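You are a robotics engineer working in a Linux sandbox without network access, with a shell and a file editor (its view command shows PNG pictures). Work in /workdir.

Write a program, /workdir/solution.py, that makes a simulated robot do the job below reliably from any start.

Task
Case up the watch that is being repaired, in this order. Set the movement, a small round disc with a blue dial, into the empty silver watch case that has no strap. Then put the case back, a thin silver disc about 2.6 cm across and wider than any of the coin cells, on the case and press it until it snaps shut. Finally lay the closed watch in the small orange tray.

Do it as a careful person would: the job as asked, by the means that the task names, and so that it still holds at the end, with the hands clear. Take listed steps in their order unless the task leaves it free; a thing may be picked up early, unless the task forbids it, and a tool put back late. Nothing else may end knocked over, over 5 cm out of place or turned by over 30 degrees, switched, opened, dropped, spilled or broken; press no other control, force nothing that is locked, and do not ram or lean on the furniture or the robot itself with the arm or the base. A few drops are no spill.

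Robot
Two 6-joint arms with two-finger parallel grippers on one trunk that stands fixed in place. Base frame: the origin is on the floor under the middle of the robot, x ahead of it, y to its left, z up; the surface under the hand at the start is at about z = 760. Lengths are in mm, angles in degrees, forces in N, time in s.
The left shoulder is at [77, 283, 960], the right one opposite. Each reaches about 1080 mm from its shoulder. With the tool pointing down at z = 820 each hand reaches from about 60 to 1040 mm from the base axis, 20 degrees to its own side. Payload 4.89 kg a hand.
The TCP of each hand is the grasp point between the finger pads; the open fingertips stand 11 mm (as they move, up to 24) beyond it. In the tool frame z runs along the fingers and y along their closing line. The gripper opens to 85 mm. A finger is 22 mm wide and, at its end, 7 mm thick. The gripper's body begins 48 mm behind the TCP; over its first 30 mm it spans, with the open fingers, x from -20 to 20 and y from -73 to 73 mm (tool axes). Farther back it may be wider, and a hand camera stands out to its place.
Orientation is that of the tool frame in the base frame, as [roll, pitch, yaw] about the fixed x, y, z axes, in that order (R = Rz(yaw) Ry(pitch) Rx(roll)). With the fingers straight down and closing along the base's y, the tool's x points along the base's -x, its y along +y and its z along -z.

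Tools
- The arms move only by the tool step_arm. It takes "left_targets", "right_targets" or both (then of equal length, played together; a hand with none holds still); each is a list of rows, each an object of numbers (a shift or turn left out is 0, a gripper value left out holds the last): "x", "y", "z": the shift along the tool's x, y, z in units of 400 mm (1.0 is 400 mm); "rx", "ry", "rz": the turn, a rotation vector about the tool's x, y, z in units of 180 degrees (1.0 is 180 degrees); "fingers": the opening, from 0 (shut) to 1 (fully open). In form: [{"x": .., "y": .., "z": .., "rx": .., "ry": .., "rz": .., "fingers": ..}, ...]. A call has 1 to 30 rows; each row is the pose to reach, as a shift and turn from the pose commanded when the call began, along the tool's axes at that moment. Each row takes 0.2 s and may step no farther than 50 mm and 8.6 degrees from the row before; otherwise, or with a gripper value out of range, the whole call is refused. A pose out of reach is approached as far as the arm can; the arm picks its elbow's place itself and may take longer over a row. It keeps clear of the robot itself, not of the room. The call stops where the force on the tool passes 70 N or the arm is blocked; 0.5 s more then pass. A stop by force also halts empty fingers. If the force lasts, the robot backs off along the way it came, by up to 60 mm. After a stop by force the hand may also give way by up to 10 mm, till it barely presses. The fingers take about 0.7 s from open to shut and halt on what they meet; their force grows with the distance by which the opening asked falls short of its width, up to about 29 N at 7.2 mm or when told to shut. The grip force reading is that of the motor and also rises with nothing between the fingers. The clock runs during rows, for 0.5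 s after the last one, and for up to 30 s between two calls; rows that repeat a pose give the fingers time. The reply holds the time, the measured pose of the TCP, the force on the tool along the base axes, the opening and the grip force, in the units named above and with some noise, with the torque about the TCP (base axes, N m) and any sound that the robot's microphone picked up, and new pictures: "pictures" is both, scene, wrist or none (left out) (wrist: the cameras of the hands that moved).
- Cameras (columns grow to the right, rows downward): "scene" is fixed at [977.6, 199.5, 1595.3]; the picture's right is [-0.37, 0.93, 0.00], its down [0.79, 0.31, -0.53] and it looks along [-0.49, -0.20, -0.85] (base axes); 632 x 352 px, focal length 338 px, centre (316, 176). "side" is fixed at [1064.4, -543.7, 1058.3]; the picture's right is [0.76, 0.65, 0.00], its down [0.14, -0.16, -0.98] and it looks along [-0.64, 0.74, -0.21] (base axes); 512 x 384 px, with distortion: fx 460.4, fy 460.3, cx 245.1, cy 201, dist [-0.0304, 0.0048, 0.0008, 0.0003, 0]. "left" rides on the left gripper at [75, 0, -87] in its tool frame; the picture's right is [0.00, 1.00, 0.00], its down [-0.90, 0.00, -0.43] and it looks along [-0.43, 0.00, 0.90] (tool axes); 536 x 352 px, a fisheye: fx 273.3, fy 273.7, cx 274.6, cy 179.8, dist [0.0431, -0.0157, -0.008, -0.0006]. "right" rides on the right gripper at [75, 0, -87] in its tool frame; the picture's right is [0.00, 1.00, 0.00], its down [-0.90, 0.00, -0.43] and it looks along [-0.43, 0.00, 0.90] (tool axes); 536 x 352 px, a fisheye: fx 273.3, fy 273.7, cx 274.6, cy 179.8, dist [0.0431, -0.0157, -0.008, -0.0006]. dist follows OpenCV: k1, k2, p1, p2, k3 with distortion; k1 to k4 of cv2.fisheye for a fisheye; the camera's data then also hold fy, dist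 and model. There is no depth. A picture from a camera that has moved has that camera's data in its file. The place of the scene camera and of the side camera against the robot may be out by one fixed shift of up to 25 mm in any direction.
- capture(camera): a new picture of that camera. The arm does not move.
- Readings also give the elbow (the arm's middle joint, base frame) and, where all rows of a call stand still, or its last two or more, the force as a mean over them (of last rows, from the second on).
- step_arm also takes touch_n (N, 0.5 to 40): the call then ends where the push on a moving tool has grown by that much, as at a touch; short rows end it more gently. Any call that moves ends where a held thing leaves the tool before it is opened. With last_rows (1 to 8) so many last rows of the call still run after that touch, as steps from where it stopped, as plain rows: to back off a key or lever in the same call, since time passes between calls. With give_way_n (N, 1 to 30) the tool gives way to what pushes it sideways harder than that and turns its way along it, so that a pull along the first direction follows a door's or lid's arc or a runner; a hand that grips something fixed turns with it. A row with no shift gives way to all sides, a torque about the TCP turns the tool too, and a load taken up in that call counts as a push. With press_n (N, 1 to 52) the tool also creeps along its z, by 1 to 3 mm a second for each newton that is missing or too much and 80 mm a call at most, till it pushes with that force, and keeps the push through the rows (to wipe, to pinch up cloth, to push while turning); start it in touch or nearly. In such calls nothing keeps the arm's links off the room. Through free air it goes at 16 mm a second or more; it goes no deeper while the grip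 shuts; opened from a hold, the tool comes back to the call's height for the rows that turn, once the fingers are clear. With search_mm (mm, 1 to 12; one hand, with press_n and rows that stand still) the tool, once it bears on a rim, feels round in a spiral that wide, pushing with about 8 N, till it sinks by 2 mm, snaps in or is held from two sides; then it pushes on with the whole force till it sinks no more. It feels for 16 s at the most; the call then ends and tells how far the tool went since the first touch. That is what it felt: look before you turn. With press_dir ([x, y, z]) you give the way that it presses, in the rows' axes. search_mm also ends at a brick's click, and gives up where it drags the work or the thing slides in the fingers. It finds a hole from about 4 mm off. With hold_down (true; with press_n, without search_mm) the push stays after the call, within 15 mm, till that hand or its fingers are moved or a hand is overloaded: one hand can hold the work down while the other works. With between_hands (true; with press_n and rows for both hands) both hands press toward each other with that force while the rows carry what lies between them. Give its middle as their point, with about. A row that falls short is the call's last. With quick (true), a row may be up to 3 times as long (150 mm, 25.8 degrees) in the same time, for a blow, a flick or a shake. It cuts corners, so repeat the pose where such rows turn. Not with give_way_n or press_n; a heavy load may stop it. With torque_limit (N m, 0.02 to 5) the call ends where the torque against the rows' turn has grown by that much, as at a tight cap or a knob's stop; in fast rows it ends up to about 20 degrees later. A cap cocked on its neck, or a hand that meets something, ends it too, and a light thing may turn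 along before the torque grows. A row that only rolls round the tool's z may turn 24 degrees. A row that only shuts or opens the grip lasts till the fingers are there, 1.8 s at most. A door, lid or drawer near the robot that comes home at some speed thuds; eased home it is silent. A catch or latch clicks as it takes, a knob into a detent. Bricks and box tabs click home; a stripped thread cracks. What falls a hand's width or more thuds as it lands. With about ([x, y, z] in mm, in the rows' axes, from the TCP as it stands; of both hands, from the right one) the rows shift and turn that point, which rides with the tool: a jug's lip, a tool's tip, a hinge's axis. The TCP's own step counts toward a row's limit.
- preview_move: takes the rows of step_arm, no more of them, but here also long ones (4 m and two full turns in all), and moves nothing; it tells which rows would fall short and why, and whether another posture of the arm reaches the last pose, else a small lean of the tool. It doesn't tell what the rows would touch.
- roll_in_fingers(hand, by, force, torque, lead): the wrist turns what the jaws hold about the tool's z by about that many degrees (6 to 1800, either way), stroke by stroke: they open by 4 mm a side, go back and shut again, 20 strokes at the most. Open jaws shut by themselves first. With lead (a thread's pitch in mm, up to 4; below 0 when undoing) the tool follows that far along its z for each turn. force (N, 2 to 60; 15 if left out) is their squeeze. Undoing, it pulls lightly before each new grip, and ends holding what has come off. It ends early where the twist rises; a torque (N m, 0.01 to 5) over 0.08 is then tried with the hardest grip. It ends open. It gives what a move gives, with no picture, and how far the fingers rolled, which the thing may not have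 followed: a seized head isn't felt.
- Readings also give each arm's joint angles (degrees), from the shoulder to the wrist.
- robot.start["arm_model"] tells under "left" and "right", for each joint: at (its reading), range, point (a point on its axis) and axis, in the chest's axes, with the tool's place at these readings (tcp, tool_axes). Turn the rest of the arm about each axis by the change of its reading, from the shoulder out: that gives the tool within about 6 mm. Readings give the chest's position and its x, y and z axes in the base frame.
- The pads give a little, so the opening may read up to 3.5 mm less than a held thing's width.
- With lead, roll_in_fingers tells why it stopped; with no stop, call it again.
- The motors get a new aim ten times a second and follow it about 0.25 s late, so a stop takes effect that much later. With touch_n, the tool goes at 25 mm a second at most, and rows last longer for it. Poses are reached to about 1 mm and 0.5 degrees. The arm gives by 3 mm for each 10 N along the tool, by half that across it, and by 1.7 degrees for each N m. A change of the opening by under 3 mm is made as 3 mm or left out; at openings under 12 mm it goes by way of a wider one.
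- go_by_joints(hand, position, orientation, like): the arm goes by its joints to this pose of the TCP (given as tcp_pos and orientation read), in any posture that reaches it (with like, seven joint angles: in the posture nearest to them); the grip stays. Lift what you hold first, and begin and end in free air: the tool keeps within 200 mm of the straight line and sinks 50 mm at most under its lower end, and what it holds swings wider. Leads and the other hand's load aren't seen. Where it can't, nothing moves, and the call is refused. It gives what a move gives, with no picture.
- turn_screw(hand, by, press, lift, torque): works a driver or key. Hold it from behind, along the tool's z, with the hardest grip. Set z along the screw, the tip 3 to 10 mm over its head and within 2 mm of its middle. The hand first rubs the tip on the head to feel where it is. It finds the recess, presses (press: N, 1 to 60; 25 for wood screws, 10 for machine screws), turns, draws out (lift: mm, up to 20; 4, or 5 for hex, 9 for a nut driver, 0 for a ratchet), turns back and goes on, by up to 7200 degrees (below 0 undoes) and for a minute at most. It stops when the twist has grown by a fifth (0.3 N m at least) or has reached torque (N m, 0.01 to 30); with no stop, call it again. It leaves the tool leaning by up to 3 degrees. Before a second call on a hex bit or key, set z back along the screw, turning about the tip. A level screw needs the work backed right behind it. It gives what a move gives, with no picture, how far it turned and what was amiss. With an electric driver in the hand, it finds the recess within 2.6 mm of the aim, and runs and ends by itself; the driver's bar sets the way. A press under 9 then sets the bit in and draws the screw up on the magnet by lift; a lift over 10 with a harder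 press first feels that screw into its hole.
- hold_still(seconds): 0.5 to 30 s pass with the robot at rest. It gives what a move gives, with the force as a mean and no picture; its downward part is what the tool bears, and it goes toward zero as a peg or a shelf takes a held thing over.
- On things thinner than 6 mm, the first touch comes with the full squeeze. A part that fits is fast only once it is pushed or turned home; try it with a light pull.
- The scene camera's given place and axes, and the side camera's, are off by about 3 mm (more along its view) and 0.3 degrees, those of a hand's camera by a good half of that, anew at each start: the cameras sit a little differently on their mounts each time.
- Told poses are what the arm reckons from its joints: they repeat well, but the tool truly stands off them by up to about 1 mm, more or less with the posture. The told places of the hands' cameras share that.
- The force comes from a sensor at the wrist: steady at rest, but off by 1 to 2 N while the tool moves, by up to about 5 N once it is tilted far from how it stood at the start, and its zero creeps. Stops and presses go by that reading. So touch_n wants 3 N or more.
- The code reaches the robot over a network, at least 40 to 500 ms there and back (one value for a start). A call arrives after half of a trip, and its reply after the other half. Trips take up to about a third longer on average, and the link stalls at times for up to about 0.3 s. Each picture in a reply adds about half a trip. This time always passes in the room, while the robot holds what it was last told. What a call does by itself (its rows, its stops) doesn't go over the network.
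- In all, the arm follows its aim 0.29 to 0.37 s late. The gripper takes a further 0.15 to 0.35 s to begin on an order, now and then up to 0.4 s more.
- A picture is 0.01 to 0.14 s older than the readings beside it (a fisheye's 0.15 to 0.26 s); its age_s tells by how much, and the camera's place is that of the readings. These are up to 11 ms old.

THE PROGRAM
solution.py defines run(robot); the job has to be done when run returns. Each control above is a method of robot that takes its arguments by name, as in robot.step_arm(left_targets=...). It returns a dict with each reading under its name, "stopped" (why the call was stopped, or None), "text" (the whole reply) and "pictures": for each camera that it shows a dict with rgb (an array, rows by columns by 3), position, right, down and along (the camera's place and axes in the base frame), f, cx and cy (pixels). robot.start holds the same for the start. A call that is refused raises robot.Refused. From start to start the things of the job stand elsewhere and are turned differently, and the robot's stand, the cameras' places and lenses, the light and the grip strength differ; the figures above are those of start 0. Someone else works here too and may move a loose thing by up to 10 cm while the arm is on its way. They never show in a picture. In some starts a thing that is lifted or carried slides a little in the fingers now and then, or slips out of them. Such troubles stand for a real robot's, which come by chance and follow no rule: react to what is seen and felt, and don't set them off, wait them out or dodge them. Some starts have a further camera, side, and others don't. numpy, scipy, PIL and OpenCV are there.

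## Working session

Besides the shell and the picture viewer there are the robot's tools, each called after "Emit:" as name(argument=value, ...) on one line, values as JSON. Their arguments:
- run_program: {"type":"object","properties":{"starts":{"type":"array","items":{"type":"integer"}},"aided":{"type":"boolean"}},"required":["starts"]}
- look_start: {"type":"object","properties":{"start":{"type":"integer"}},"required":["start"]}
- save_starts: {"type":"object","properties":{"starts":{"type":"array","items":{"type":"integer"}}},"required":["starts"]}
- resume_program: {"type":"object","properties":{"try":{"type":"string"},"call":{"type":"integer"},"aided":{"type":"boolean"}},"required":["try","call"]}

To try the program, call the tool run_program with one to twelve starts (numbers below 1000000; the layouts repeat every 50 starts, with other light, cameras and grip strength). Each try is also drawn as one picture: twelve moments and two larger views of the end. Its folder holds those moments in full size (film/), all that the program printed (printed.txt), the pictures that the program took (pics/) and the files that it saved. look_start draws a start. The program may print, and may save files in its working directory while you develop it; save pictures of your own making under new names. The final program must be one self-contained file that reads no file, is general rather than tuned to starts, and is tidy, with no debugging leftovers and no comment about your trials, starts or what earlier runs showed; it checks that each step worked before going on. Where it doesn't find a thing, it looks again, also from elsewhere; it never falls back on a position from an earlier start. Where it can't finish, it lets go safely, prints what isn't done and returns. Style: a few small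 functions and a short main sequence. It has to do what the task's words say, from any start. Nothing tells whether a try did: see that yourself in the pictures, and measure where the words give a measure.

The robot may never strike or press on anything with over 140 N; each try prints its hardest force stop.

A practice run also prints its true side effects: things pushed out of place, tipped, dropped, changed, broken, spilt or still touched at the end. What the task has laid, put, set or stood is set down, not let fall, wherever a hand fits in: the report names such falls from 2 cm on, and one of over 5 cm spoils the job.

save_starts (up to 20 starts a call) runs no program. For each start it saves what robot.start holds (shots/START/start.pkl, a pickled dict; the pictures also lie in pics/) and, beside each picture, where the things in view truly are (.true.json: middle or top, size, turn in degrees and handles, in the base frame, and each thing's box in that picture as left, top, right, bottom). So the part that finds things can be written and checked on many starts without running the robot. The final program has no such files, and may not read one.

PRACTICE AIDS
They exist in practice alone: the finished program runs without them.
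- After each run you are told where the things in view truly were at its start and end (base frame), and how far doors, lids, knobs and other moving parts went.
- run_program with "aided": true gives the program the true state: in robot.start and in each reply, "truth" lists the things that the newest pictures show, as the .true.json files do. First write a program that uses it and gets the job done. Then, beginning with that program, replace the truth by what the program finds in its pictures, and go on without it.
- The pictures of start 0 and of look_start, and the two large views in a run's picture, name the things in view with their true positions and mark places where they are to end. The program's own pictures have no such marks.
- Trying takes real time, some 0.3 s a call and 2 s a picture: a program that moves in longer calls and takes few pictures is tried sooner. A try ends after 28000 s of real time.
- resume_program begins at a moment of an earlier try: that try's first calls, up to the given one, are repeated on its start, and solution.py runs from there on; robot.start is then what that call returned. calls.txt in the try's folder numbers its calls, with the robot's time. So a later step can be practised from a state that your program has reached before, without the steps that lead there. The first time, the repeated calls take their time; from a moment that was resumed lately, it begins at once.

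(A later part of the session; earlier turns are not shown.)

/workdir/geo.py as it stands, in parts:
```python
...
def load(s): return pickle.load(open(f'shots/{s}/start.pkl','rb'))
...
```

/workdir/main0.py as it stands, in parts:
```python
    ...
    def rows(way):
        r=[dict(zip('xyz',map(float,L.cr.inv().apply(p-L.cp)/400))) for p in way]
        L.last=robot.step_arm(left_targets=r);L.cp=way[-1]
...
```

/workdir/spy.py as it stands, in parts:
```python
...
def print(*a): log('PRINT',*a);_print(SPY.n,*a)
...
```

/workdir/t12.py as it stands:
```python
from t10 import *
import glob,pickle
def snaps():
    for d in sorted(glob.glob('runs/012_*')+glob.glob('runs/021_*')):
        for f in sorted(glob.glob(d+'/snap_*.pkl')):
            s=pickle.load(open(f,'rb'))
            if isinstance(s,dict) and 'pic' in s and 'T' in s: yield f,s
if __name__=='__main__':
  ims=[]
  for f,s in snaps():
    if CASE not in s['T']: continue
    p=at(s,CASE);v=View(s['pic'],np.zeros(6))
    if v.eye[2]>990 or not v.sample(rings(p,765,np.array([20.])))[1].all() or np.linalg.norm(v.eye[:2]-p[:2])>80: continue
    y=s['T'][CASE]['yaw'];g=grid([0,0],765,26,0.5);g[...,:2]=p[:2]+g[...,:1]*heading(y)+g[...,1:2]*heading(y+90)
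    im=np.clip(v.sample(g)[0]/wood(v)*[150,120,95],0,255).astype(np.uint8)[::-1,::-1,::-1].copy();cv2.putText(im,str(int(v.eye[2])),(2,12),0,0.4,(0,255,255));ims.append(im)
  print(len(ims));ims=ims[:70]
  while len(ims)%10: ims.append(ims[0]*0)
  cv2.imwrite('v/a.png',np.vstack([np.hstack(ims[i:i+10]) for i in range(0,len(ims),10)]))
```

Emit:
resume_program(try="024_start35", call=189, aided=true)

```text
start 35: the program ran to its end; ended at 386 s after 43 calls; force stops 0; side effects: case back is still touched; picture: runs/032_start35/film.png
truly, at the start (base frame, mm): watch movement middle [867.0, 159.0, 762.0], turned 90.0 degrees; watch case well top [361.0, 28.0, 763.0], turned 7.0 degrees; watch case middle [361.0, 28.0, 763.0], turned 85.0 degrees; orange parts tray top [460.0, -254.0, 763.0], turned -109.0 degrees; lid middle [565.0, -325.0, 970.0], turned 90.0 degrees; water bottle middle [565.0, -325.0, 866.0], turned 90.0 degrees; blue watch short strap middle [568.0, 327.0, 762.0], turned to -0.0 degrees (shut -100.0, open 35.0); heart mirror middle [696.0, 201.0, 773.0], turned 90.0 degrees; cell box lid middle [706.0, 266.0, 781.0], turned to -0.0 degrees (shut 0.0, open 150.0); eyeglass loupe middle [600.0, -150.0, 776.0], turned 90.0 degrees; press lever middle [789.0, 316.0, 850.0], turned to 0.0 degrees (shut -59.0, open 7.0); cell box middle [706.0, 266.0, 770.0], turned 82.0 degrees; press ram middle [755.0, 274.0, 801.0], slid to 0.0 (shut -14.0, open 2.0); stopped watch middle [570.0, 380.0, 765.0], turned 176.0 degrees; bar box lid middle [579.0, 100.0, 777.0], turned to -0.0 degrees (shut 0.0, open 170.0); black watch head middle [685.0, 156.0, 766.0], turned 120.0 degrees
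truly, at the end (base frame, mm): watch movement middle [364.0, 28.0, 764.0], turned 34.0 degrees; watch case well top [364.0, 28.0, 763.0], turned 9.0 degrees; watch case middle [364.0, 28.0, 763.0], turned 87.0 degrees; orange parts tray top [460.0, -254.0, 763.0], turned -109.0 degrees; case back middle [364.0, 28.0, 768.0], turned 64.0 degrees; bar box lid middle [579.0, 100.0, 777.0], turned to -0.0 degrees (shut 0.0, open 170.0); spring bar box middle [578.0, 100.0, 768.0], turned 90.0 degrees; short spring bar middle [594.0, 63.0, 765.0], turned 60.0 degrees; movement holder middle [575.0, -85.0, 765.0], turned 90.0 degrees; black cap middle [415.0, 270.0, 765.0], turned 90.0 degrees; black watch short strap middle [617.0, 8.0, 762.0], turned to 0.6 degrees (shut -100.0, open 35.0); eyeglass loupe middle [600.0, -150.0, 776.0], turned 90.0 degrees; parts tray middle [460.0, -254.0, 769.0], turned -113.0 degrees; black chronograph middle [674.0, 19.0, 766.0], turned 99.0 degrees; black watch head middle [685.0, 156.0, 766.0], turned 120.0 degrees; strap buckle middle [716.0, 80.0, 764.0], turned 100.0 degrees
truly, parts that move: blue watch short strap turns from -100 (shut) to 35 (open) degrees: -0 at the start, -0 to -0 on the way, -0 at the end; cell box lid turns from 0 (shut) to 150 (open) degrees: -0 at the start, -0 to -0 on the way, -0 at the end; press lever turns from -59 (shut) to 7 (open) degrees: 0 at the start, 0 to 0 on the way, 0 at the end; press ram slides from -14 (shut) to 2 (open) mm: 0 at the start, 0 to 0 on the way, 0 at the end; bar box lid turns from 0 (shut) to 170 (open) degrees: -0 at the start, -0 to -0 on the way, -0 at the end; black watch short strap turns from -100 (shut) to 35 (open) degrees: 0.6 at the start, 0.6 to 0.6 on the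 way, 0.6 at the end
down [362.7  30.8 785.1] 46.4 0.1 0.5 [361, 30, 763] 88 t0 [362, 30, 765] 26 t9 [359, 25, 768] 77 t3
31 [362.7  30.8 785.1] 31.2 0.0 0.7 [361, 30, 763] 88 t0 [362, 30, 765] 26 t9 [360, 24, 768] 77 t3
0 [362.7  30.8 785.1] 26.9 27.6 0.4 [363, 30, 763] 88 t0 [363, 30, 765] 27 t8 [362, 24, 768] 77 t3
down [362.5  30.1 788.7] 46.4 0.0 0.5 [363, 30, 763] 88 t0 [363, 30, 765] 28 t8 [362, 24, 768] 77 t3
39 [362.5  30.1 788.8] 39.7 0.0 0.7 [363, 30, 763] 88 t0 [363, 30, 765] 28 t8 [362, 24, 768] 77 t3
35.5 [362.5  30.1 788.8] 35.5 0.0 0.9 [363, 30, 763] 88 t0 [363, 30, 765] 28 t8 [362, 25, 768] 77 t3
31.5 [362.3  29.6 789.5] 31.2 0.1 1.6 [362, 30, 763] 89 t0 [362, 30, 765] 39 t7 [361, 30, 769] 63 t0
28 [362.3  29.5 790.3] 25.9 0.4 2.9 [362, 30, 763] 89 t0 [362, 29, 765] 38 t8 [361, 30, 770] 64 t2
down [362.6  30.9 788.4] 46.4 0.1 0.8 [362, 30, 763] 89 t0 [362, 29, 765] 38 t8 [362, 30, 769] 64 t0
39 [362.6  30.9 788.4] 39.7 0.0 0.8 [362, 30, 763] 89 t0 [362, 29, 765] 38 t8 [362, 30, 769] 64 t0
35.5 [362.6  30.9 788.6] 35.5 0.0 0.7 [362, 31, 764] 88 t3 [362, 30, 766] 36 t6 [362, 30, 769] 64 t3
31.5 [362.8  30.9 789.2] 32.0 0.3 3.0 [362, 29, 764] 88 t3 [362, 29, 765] 36 t4 [362, 28, 769] 63 t3
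28 [362.5  31.1 789.8] 28.5 0.3 5.0 [362, 30, 763] 88 t0 [362, 30, 765] 35 t6 [362, 30, 769] 64 t0
down [361.8  30.7 785.2] 46.4 0.0 0.3 [362, 30, 763] 88 t0 [362, 30, 765] 35 t7 [362, 30, 769] 64 t0
31 [361.8  30.7 785.3] 31.7 0.0 0.2 [362, 30, 763] 88 t0 [362, 30, 765] 35 t7 [362, 30, 769] 64 t0
0 [361.8  30.7 785.3] 26.9 26.0 0.0 [362, 30, 763] 88 t0 [362, 30, 765] 35 t7 [362, 30, 769] 64 t0
end [362.5  30.8 800. ] 42.4 0.1 -0.4 [362, 30, 763] 88 t0 [362, 30, 765] 35 t7 [362, 30, 769] 64 t0
True
pressed [364.   28.  791.6] 0.0 17.3 50.7 [364, 28, 763] 87 t0 [364, 28, 764] 34 t5 [364, 28, 768] 64 t0
```

```bash
cd /workdir
cat data.py | head -30; python3 - <<'E'
import json,glob,numpy as np
B=np.array([[60,420],[60,-420]]);rows=[]
for s in range(1,40):
    T={}
    for f in glob.glob(f'shots/{s}/pics/*.true.json'):
        for t in json.load(open(f))['things']: T[t['name']]=np.array(t.get('centre',t.get('top'))[:2])
    g=lambda n:T.get(n,np.array([np.nan]*2))
    c,t,b,m=g('watch case'),g('orange parts tray'),g('case back'),g('watch movement')
    d=lambda p:np.linalg.norm(B-p,axis=1)
    rows.append([s,np.maximum(d(c),d(t)).min(),np.maximum(d(c),d(m)).min(),np.linalg.norm(c-b),np.linalg.norm(c-t),np.linalg.norm(b-t),*(g('heart mirror')-[646,101]),*m])
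r=np.array(rows);np.set_printoptions(precision=0,suppress=True,linewidth=200);print(np.nanmin(r,0),np.nanmax(r,0));print(r[:,[0,1,2,3,4,6,7,8,9]].T)
E
grep -h "in hand" runs/02[34]*/log.txt
```

```text
import pickle,glob,numpy as np
def S(d,t): return pickle.load(open(f'{d}/snap_{t}.pkl','rb'))
D=sorted(glob.glob('runs/012_*'),key=lambda d:int(d.split('start')[1]))
def at(s,n): t=s['T'][n];return np.array(t.get('centre',t.get('top')),float)
E22=sorted(glob.glob('runs/022_*'),key=lambda d:int(d.split('start')[1]))
def O(d): return pickle.load(open(f'{d}/out.pkl','rb'))
def tat(T,n): t=T[n];return np.array(t.get('centre',t.get('top')),float)
[  1. 428. 604.  90.  90. 154.   0. -50. 645. -28.] [ 39. 768. 897. 277. 580. 598.  50. 100. 867. 268.]
[[  1.   2.   3.   4.   5.   6.   7.   8.   9.  10.  11.  12.  13.  14.  15.  16.  17.  18.  19.  20.  21.  22.  23.  24.  25.  26.  27.  28.  29.  30.  31.  32.  33.  34.  35.  36.  37.  38.  39.]
 [699. 582. 567. 559. 639. 509. 495. 576. 460. 608. 567. 537. 428. 606. 636. 498. 475. 719. 495. 529. 455. 608. 537. 646. 508. 693. 501. 768. 453. 590. 516. 709. 478. 553. 540. 485. 559. 490. 494.]
 [818. 818. 839. 801. 839. 824. 818. 805. 818. 801. 865. 839. 851. 865. 885. 890. 897. 856. 839. 604. 844. 861. 805. 818. 837. 855. 817. 884. 839. 823. 865. 797. 801. 867. 848. 845. 818. 839. 839.]
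 [ nan  nan 256.  nan  nan  nan  nan  nan  nan  nan  nan  nan  nan  90.  96.  nan  nan  nan  nan 180.  nan  nan  nan  nan  nan  nan  nan  nan  nan  nan  nan  nan  nan 277.  nan  nan  nan  nan  nan]
 [508. 312. 103. 365. 351. 221. 100. 334. 116. 428. 435. 171. 136. 226. 407. 320. 283. 459. 138. 454.  93. 380. 180. 240. 121. 580. 114. 537.  90. 269. 188. 547. 186. 102. 299. 229. 299. 277. 141.]
 [ nan  nan  nan  nan  nan  nan  nan  nan  nan   0.  50.  nan   0.  nan  50.  nan  50.  nan  nan   0.  nan  nan  nan  nan  nan  nan  nan  nan  nan  nan  nan   0.  nan  nan  50.  nan  nan  nan  nan]
 [ nan  nan  nan  nan  nan  nan  nan  nan  nan 100.  50.  nan -50.  nan   0.  nan   0.  nan  nan  50.  nan  nan  nan  nan  nan  nan  nan  nan  nan  nan  nan 100.  nan  nan 100.  nan  nan  nan  nan]
 [817. 817. 817. 817. 817. 812. 817. 815. 817. 817. 867. 817. 815. 867. 863. 862. 867. 809. 817. 645. 819. 817. 803. 817. 812. 806. 805. 867. 817. 808. 867. 801. 817. 861. 867. 811. 817. 817. 817.]
 [109. 109.  59. 159.  59.  82. 109. 142. 109. 159. 109.  59. -28. 109.  48.  35.  28.   5.  59. 268.  52.   9. 109. 109.  52.   3.  84.  59.  59.  77. 109. 127. 159.  88. 159.  32. 109.  59.  59.]]
132 fit_circle   z788.9 R10.6 -> [461.11 -49.51] r10.75 sh1.00 in hand [-0.29 -0.01]
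172 fit_circle   z790.8 R13.15 -> [459.71 -50.11] r13.16 sh1.00 in hand [-0.49  0.29]
150 fit_circle   z786.2 R10.6 -> [348.05 155.09] r10.83 sh1.00 in hand [ 0.45 -1.21]
191 fit_circle   z788.0 R13.15 -> [348.79 157.02] r13.15 sh0.78 in hand [ 1.79 -0.08]
131 fit_circle   z786.1 R10.6 -> [317.48  40.95] r11.29 sh0.98 in hand [ 3.08 -1.05]
171 fit_circle   z787.9 R13.15 -> [315.65  46.83] r13.21 sh1.00 in hand [0.05 0.43]
133 fit_circle   z786.6 R10.6 -> [366.82 246.23] r10.80 sh1.00 in hand [0.32 0.53]
174 fit_circle   z788.0 R13.15 -> [363.1  245.32] r13.27 sh0.98 in hand [-0.4   0.62]
133 fit_circle   z791.9 R10.6 -> [359.86  -9.7 ] r10.81 sh1.00 in hand [1.36 0.9 ]
172 fit_circle   z793.0 R13.15 -> [360.21 -11.36] r13.33 sh0.81 in hand [ 1.61 -0.66]
132 fit_circle   z788.5 R10.6 -> [486.06 238.28] r10.84 sh1.00 in hand [-0.04 -0.52]
170 fit_circle   z793.4 R13.15 -> [484.4  238.97] r13.02 sh0.89 in hand [-0.6   0.27]
132 fit_circle   z788.1 R10.6 -> [486.85 240.97] r10.93 sh1.00 in hand [0.75 1.27]
169 fit_circle   z791.4 R13.15 -> [487.57 240.13] r13.03 sh0.87 in hand [1.47 0.23]
```

```bash
cd /workdir; grep -E "candidates|recognise|PRINT|!!" runs/024_start13/log.txt | cut -c1-170 | head -30; grep -E "recognise movement|touch|pick mov" runs/024_start20/log.txt | head -5| cut -c1-170; grep -E "candidates|recognise|PRINT|!!" runs/024_start17/log.txt | cut -c1-170 | head -9; cat t15.py | head -30
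```

```text
83 candidates movement 26 [[812.0, -31.0], [515.0, 156.0], [850.0, 207.0]]
83 candidates empty case 26 [[296.0, -109.0], [664.0, -78.0], [551.0, -310.0]]
114 recognise movement None [vement [900.0, 22.0, 762.0] y-119.0 t0]
127 candidates movement 4 [[901.0, 23.0], [854.0, 210.0], [738.0, 155.0]]
131 recognise movement None [vement [900.0, 22.0, 762.0] y-119.0 t0]
134 recognise movement None [vement [900.0, 22.0, 762.0] y-119.0 t0]
217 candidates movement 26 [[898.0, 22.0], [760.0, 210.0], [515.0, 155.0]]
221 recognise movement None [vement [900.0, 22.0, 762.0] y-119.0 t0]
224 PRINT Trouble: something is in the way of the right hand.
230 recognise movement None [vement [900.0, 22.0, 762.0] y-119.0 t0]
243 candidates movement 4 [[901.0, 22.0], [738.0, 156.0], [854.0, 210.0]]
247 recognise movement None [vement [900.0, 22.0, 762.0] y-119.0 t0]
250 recognise movement None [vement [900.0, 22.0, 762.0] y-119.0 t0]
333 candidates movement 26 [[898.0, 22.0], [515.0, 157.0], [851.0, 209.0]]
337 recognise movement None [vement [900.0, 22.0, 762.0] y-119.0 t0]
342 recognise movement None [vement [900.0, 22.0, 762.0] y-119.0 t0]
342 PRINT Trouble: the movement was not found.
348 recognise movement None [vement [900.0, 22.0, 762.0] y-119.0 t0]
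361 candidates movement 4 [[901.0, 22.0], [738.0, 156.0], [854.0, 210.0]]
365 recognise movement None [vement [900.0, 22.0, 762.0] y-119.0 t0]
368 recognise movement None [vement [900.0, 22.0, 762.0] y-119.0 t0]
451 candidates movement 26 [[898.0, 22.0], [515.0, 156.0], [530.0, -501.0]]
455 recognise movement None [vement [900.0, 22.0, 762.0] y-119.0 t0]
460 recognise movement [512.7  155.92 776.  ] [vement [900.0, 22.0, 762.0] y-119.0 t0]
464 recognise movement None [vement [900.0, 22.0, 762.0] y-119.0 t0]
469 recognise movement None [vement [900.0, 22.0, 762.0] y-119.0 t0]
469 PRINT Trouble: the movement was not found.
475 recognise movement None [vement [900.0, 22.0, 762.0] y-119.0 t0]
488 candidates movement 4 [[901.0, 22.0], [738.0, 157.0], [854.0, 210.0]]
492 recognise movement None [vement [900.0, 22.0, 762.0] y-119.0 t0]
113 recognise movement [645.52 269.12 763.  ] [vement [645.0, 268.0, 762.0] y24.0 t0]
117 recognise movement [645.76 269.02 763.  ] [vement [645.0, 268.0, 762.0] y24.0 t0]
121 touch 760.29 at [645.9 269.8 784.2]
123 pick movement w20.3 hang 21.5
135 touch 766.88 at [276.8  63.7 791. ]
83 candidates movement 26 [[863.0, 27.0], [821.0, 258.0], [563.0, 205.0]]
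83 candidates empty case 26 [[417.0, -110.0], [600.0, -255.0], [773.0, 288.0]]
113 recognise movement None [vement [918.0, 54.0, 762.0] y30.0 t0]
126 candidates movement 4 [[918.0, 53.0], [811.0, 317.0], [903.0, 258.0]]
130 recognise movement [917.67  53.13 763.  ] [vement [918.0, 54.0, 762.0] y30.0 t0]
134 recognise movement [917.31  53.03 763.  ] [vement [918.0, 54.0, 762.0] y30.0 t0]
134 PRINT Trouble: the movement is out of the left hand's reach.
139 recognise movement [917.62  53.08 763.  ] [vement [918.0, 54.0, 762.0] y30.0 t0]
143 recognise movement [917.44  53.14 763.  ] [vement [918.0, 54.0, 762.0] y30.0 t0]
from sol import *
from data import *;import time,sys
from t12 import snaps
np.set_printoptions(precision=2,suppress=True,linewidth=200)
rng=np.random.default_rng(0);res={}
for f,s in snaps():
    v=View(s['pic'],np.zeros(6));T=s['T']
    if v.eye[2]>1000 or not all(n in T for n in ('watch case',)): continue
    c=at(s,'watch case');near=lambda n: n in T and np.linalg.norm(at(s,n)-c)<8
    todo=[('watch case',WATCH if near('case back') else FILLED_CASE if near('watch movement') else EMPTY_CASE)]
    todo+=[(n,p) for n,p in(('watch movement',MOVEMENT),('case back',BACK)) if n in T and not near(n) and at(s,n)[2]<773]
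    for n,part in todo:
        p=at(s,n)
        if not v.raw(rings(p,765,np.array([part.radius+1])))[1].all() or np.linalg.norm(v.eye[:2]-p[:2])>80: continue
        g=p[:2]+rng.uniform(-4,4,2);t=time.time()
        cc,r,sh=fit_circle(v,g,part.heights[0],part.radius,7);t=time.time()-t
        mid=np.median(coolness(v.colours(square(cc,765,5,0.5))[0]));rec=recognise(v,part,g,7)
        lug=skew(lug_axis(v,cc),T[n]['yaw']) if part.lugs else 0
        res.setdefault(part.name,[]).append([np.linalg.norm(cc-p[:2]),r,sh,mid,lug,rec is not None and rec[2]==part.heights[0],t])
        if rec is None or rec[2]!=part.heights[0] or lug>8 or np.linalg.norm(cc-p[:2])>3.5: print(f,part.name,int(v.eye[2]),np.array(res[part.name][-1]),rec)
for k,r in res.items():
    r=np.array(r,float);print(k,len(r),'\n  min',r.min(0),'\n  med',np.median(r,0),'\n  max',r.max(0))
```

```bash
cd /workdir; sed -n 8,24p runs/024_start20/log.txt | cut -c1-190; python3 - <<'E'
import pickle,cv2,numpy as np
ims=[]
for r,n in(('024_start20',131),('024_start26',133),('024_start35',133)):
    K={a:(p,T) for a,p,T in pickle.load(open(f'runs/{r}/keep.pkl','rb'))}
    p,T=K[n];print(r,T['watch movement'])
    ims.append(cv2.resize(p['rgb'][190:290,215:335,::-1],None,fx=4,fy=4,interpolation=cv2.INTER_CUBIC))
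cv2.imwrite('v/a.png',np.hstack(ims))
E
```

```text
117 inspect_disc left movement guess [648. 265.] yaw -15 hand [684.2 258.5 924.6]
121 touch 760.29 at [645.9 269.8 784.2]
123 pick movement w20.3 hang 21.5
123 route [[305.0, 54.0, -15.0]] z830
127 fit_circle   z765.5 R13.5 -> [279.72  62.44] r13.70 sh0.79
127 recognise empty case [279.72  62.44 765.5 ] [h case [279.0, 62.0, 763.0] y151.0 t0]
131 fit_circle   z765.5 R13.5 -> [279.86  62.64] r13.50 sh0.84
131 recognise empty case [279.86  62.64 765.5 ] [h case [279.0, 62.0, 763.0] y151.0 t0]
131 inspect_disc left empty case guess [281.  60.] yaw -30 hand [314.4  42.  807.6]
131 fit_circle   z786.1 R10.6 -> [317.48  40.95] r11.29 sh0.98 in hand [ 3.08 -1.05]
135 touch 766.88 at [276.8  63.7 791. ]
140 settle [0.12 0.21 0.32]
146 put_on_case [h case [279.0, 62.0, 763.0] y151.0 t0] [vement [279.0, 62.0, 765.0] y13.0 t7] [e back [365.0, 220.0, 771.0] y90.0 t0]
146 fit_circle   z766.0 R10.6 -> [279.52  62.71] r10.59 sh1.00
146 fit_circle   z765.5 R13.5 -> [279.61  62.84] r13.50 sh0.90
146 recognise case with the movement [279.61  62.84 765.5 ] [h case [279.0, 62.0, 763.0] y151.0 t0]
146 candidates case back 26 [[368.0, 217.0], [794.0, -260.0], [824.0, -371.0]]
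024_start20 {'name': 'watch movement', 'centre': [314.0, 42.0, 790.0], 'size': [21.0, 21.0, 5.0], 'yaw': 9.0, 'tilt': 0, 'foot_top_z': [788.0, 793.0]}
024_start26 {'name': 'watch movement', 'centre': [367.0, 245.0, 786.0], 'size': [21.0, 21.0, 5.0], 'yaw': 162.0, 'tilt': 0, 'foot_top_z': [783.0, 788.0]}
024_start35 {'name': 'watch movement', 'centre': [358.0, -10.0, 791.0], 'size': [21.0, 21.0, 5.0], 'yaw': 20.0, 'tilt': 0, 'foot_top_z': [789.0, 794.0]}
```

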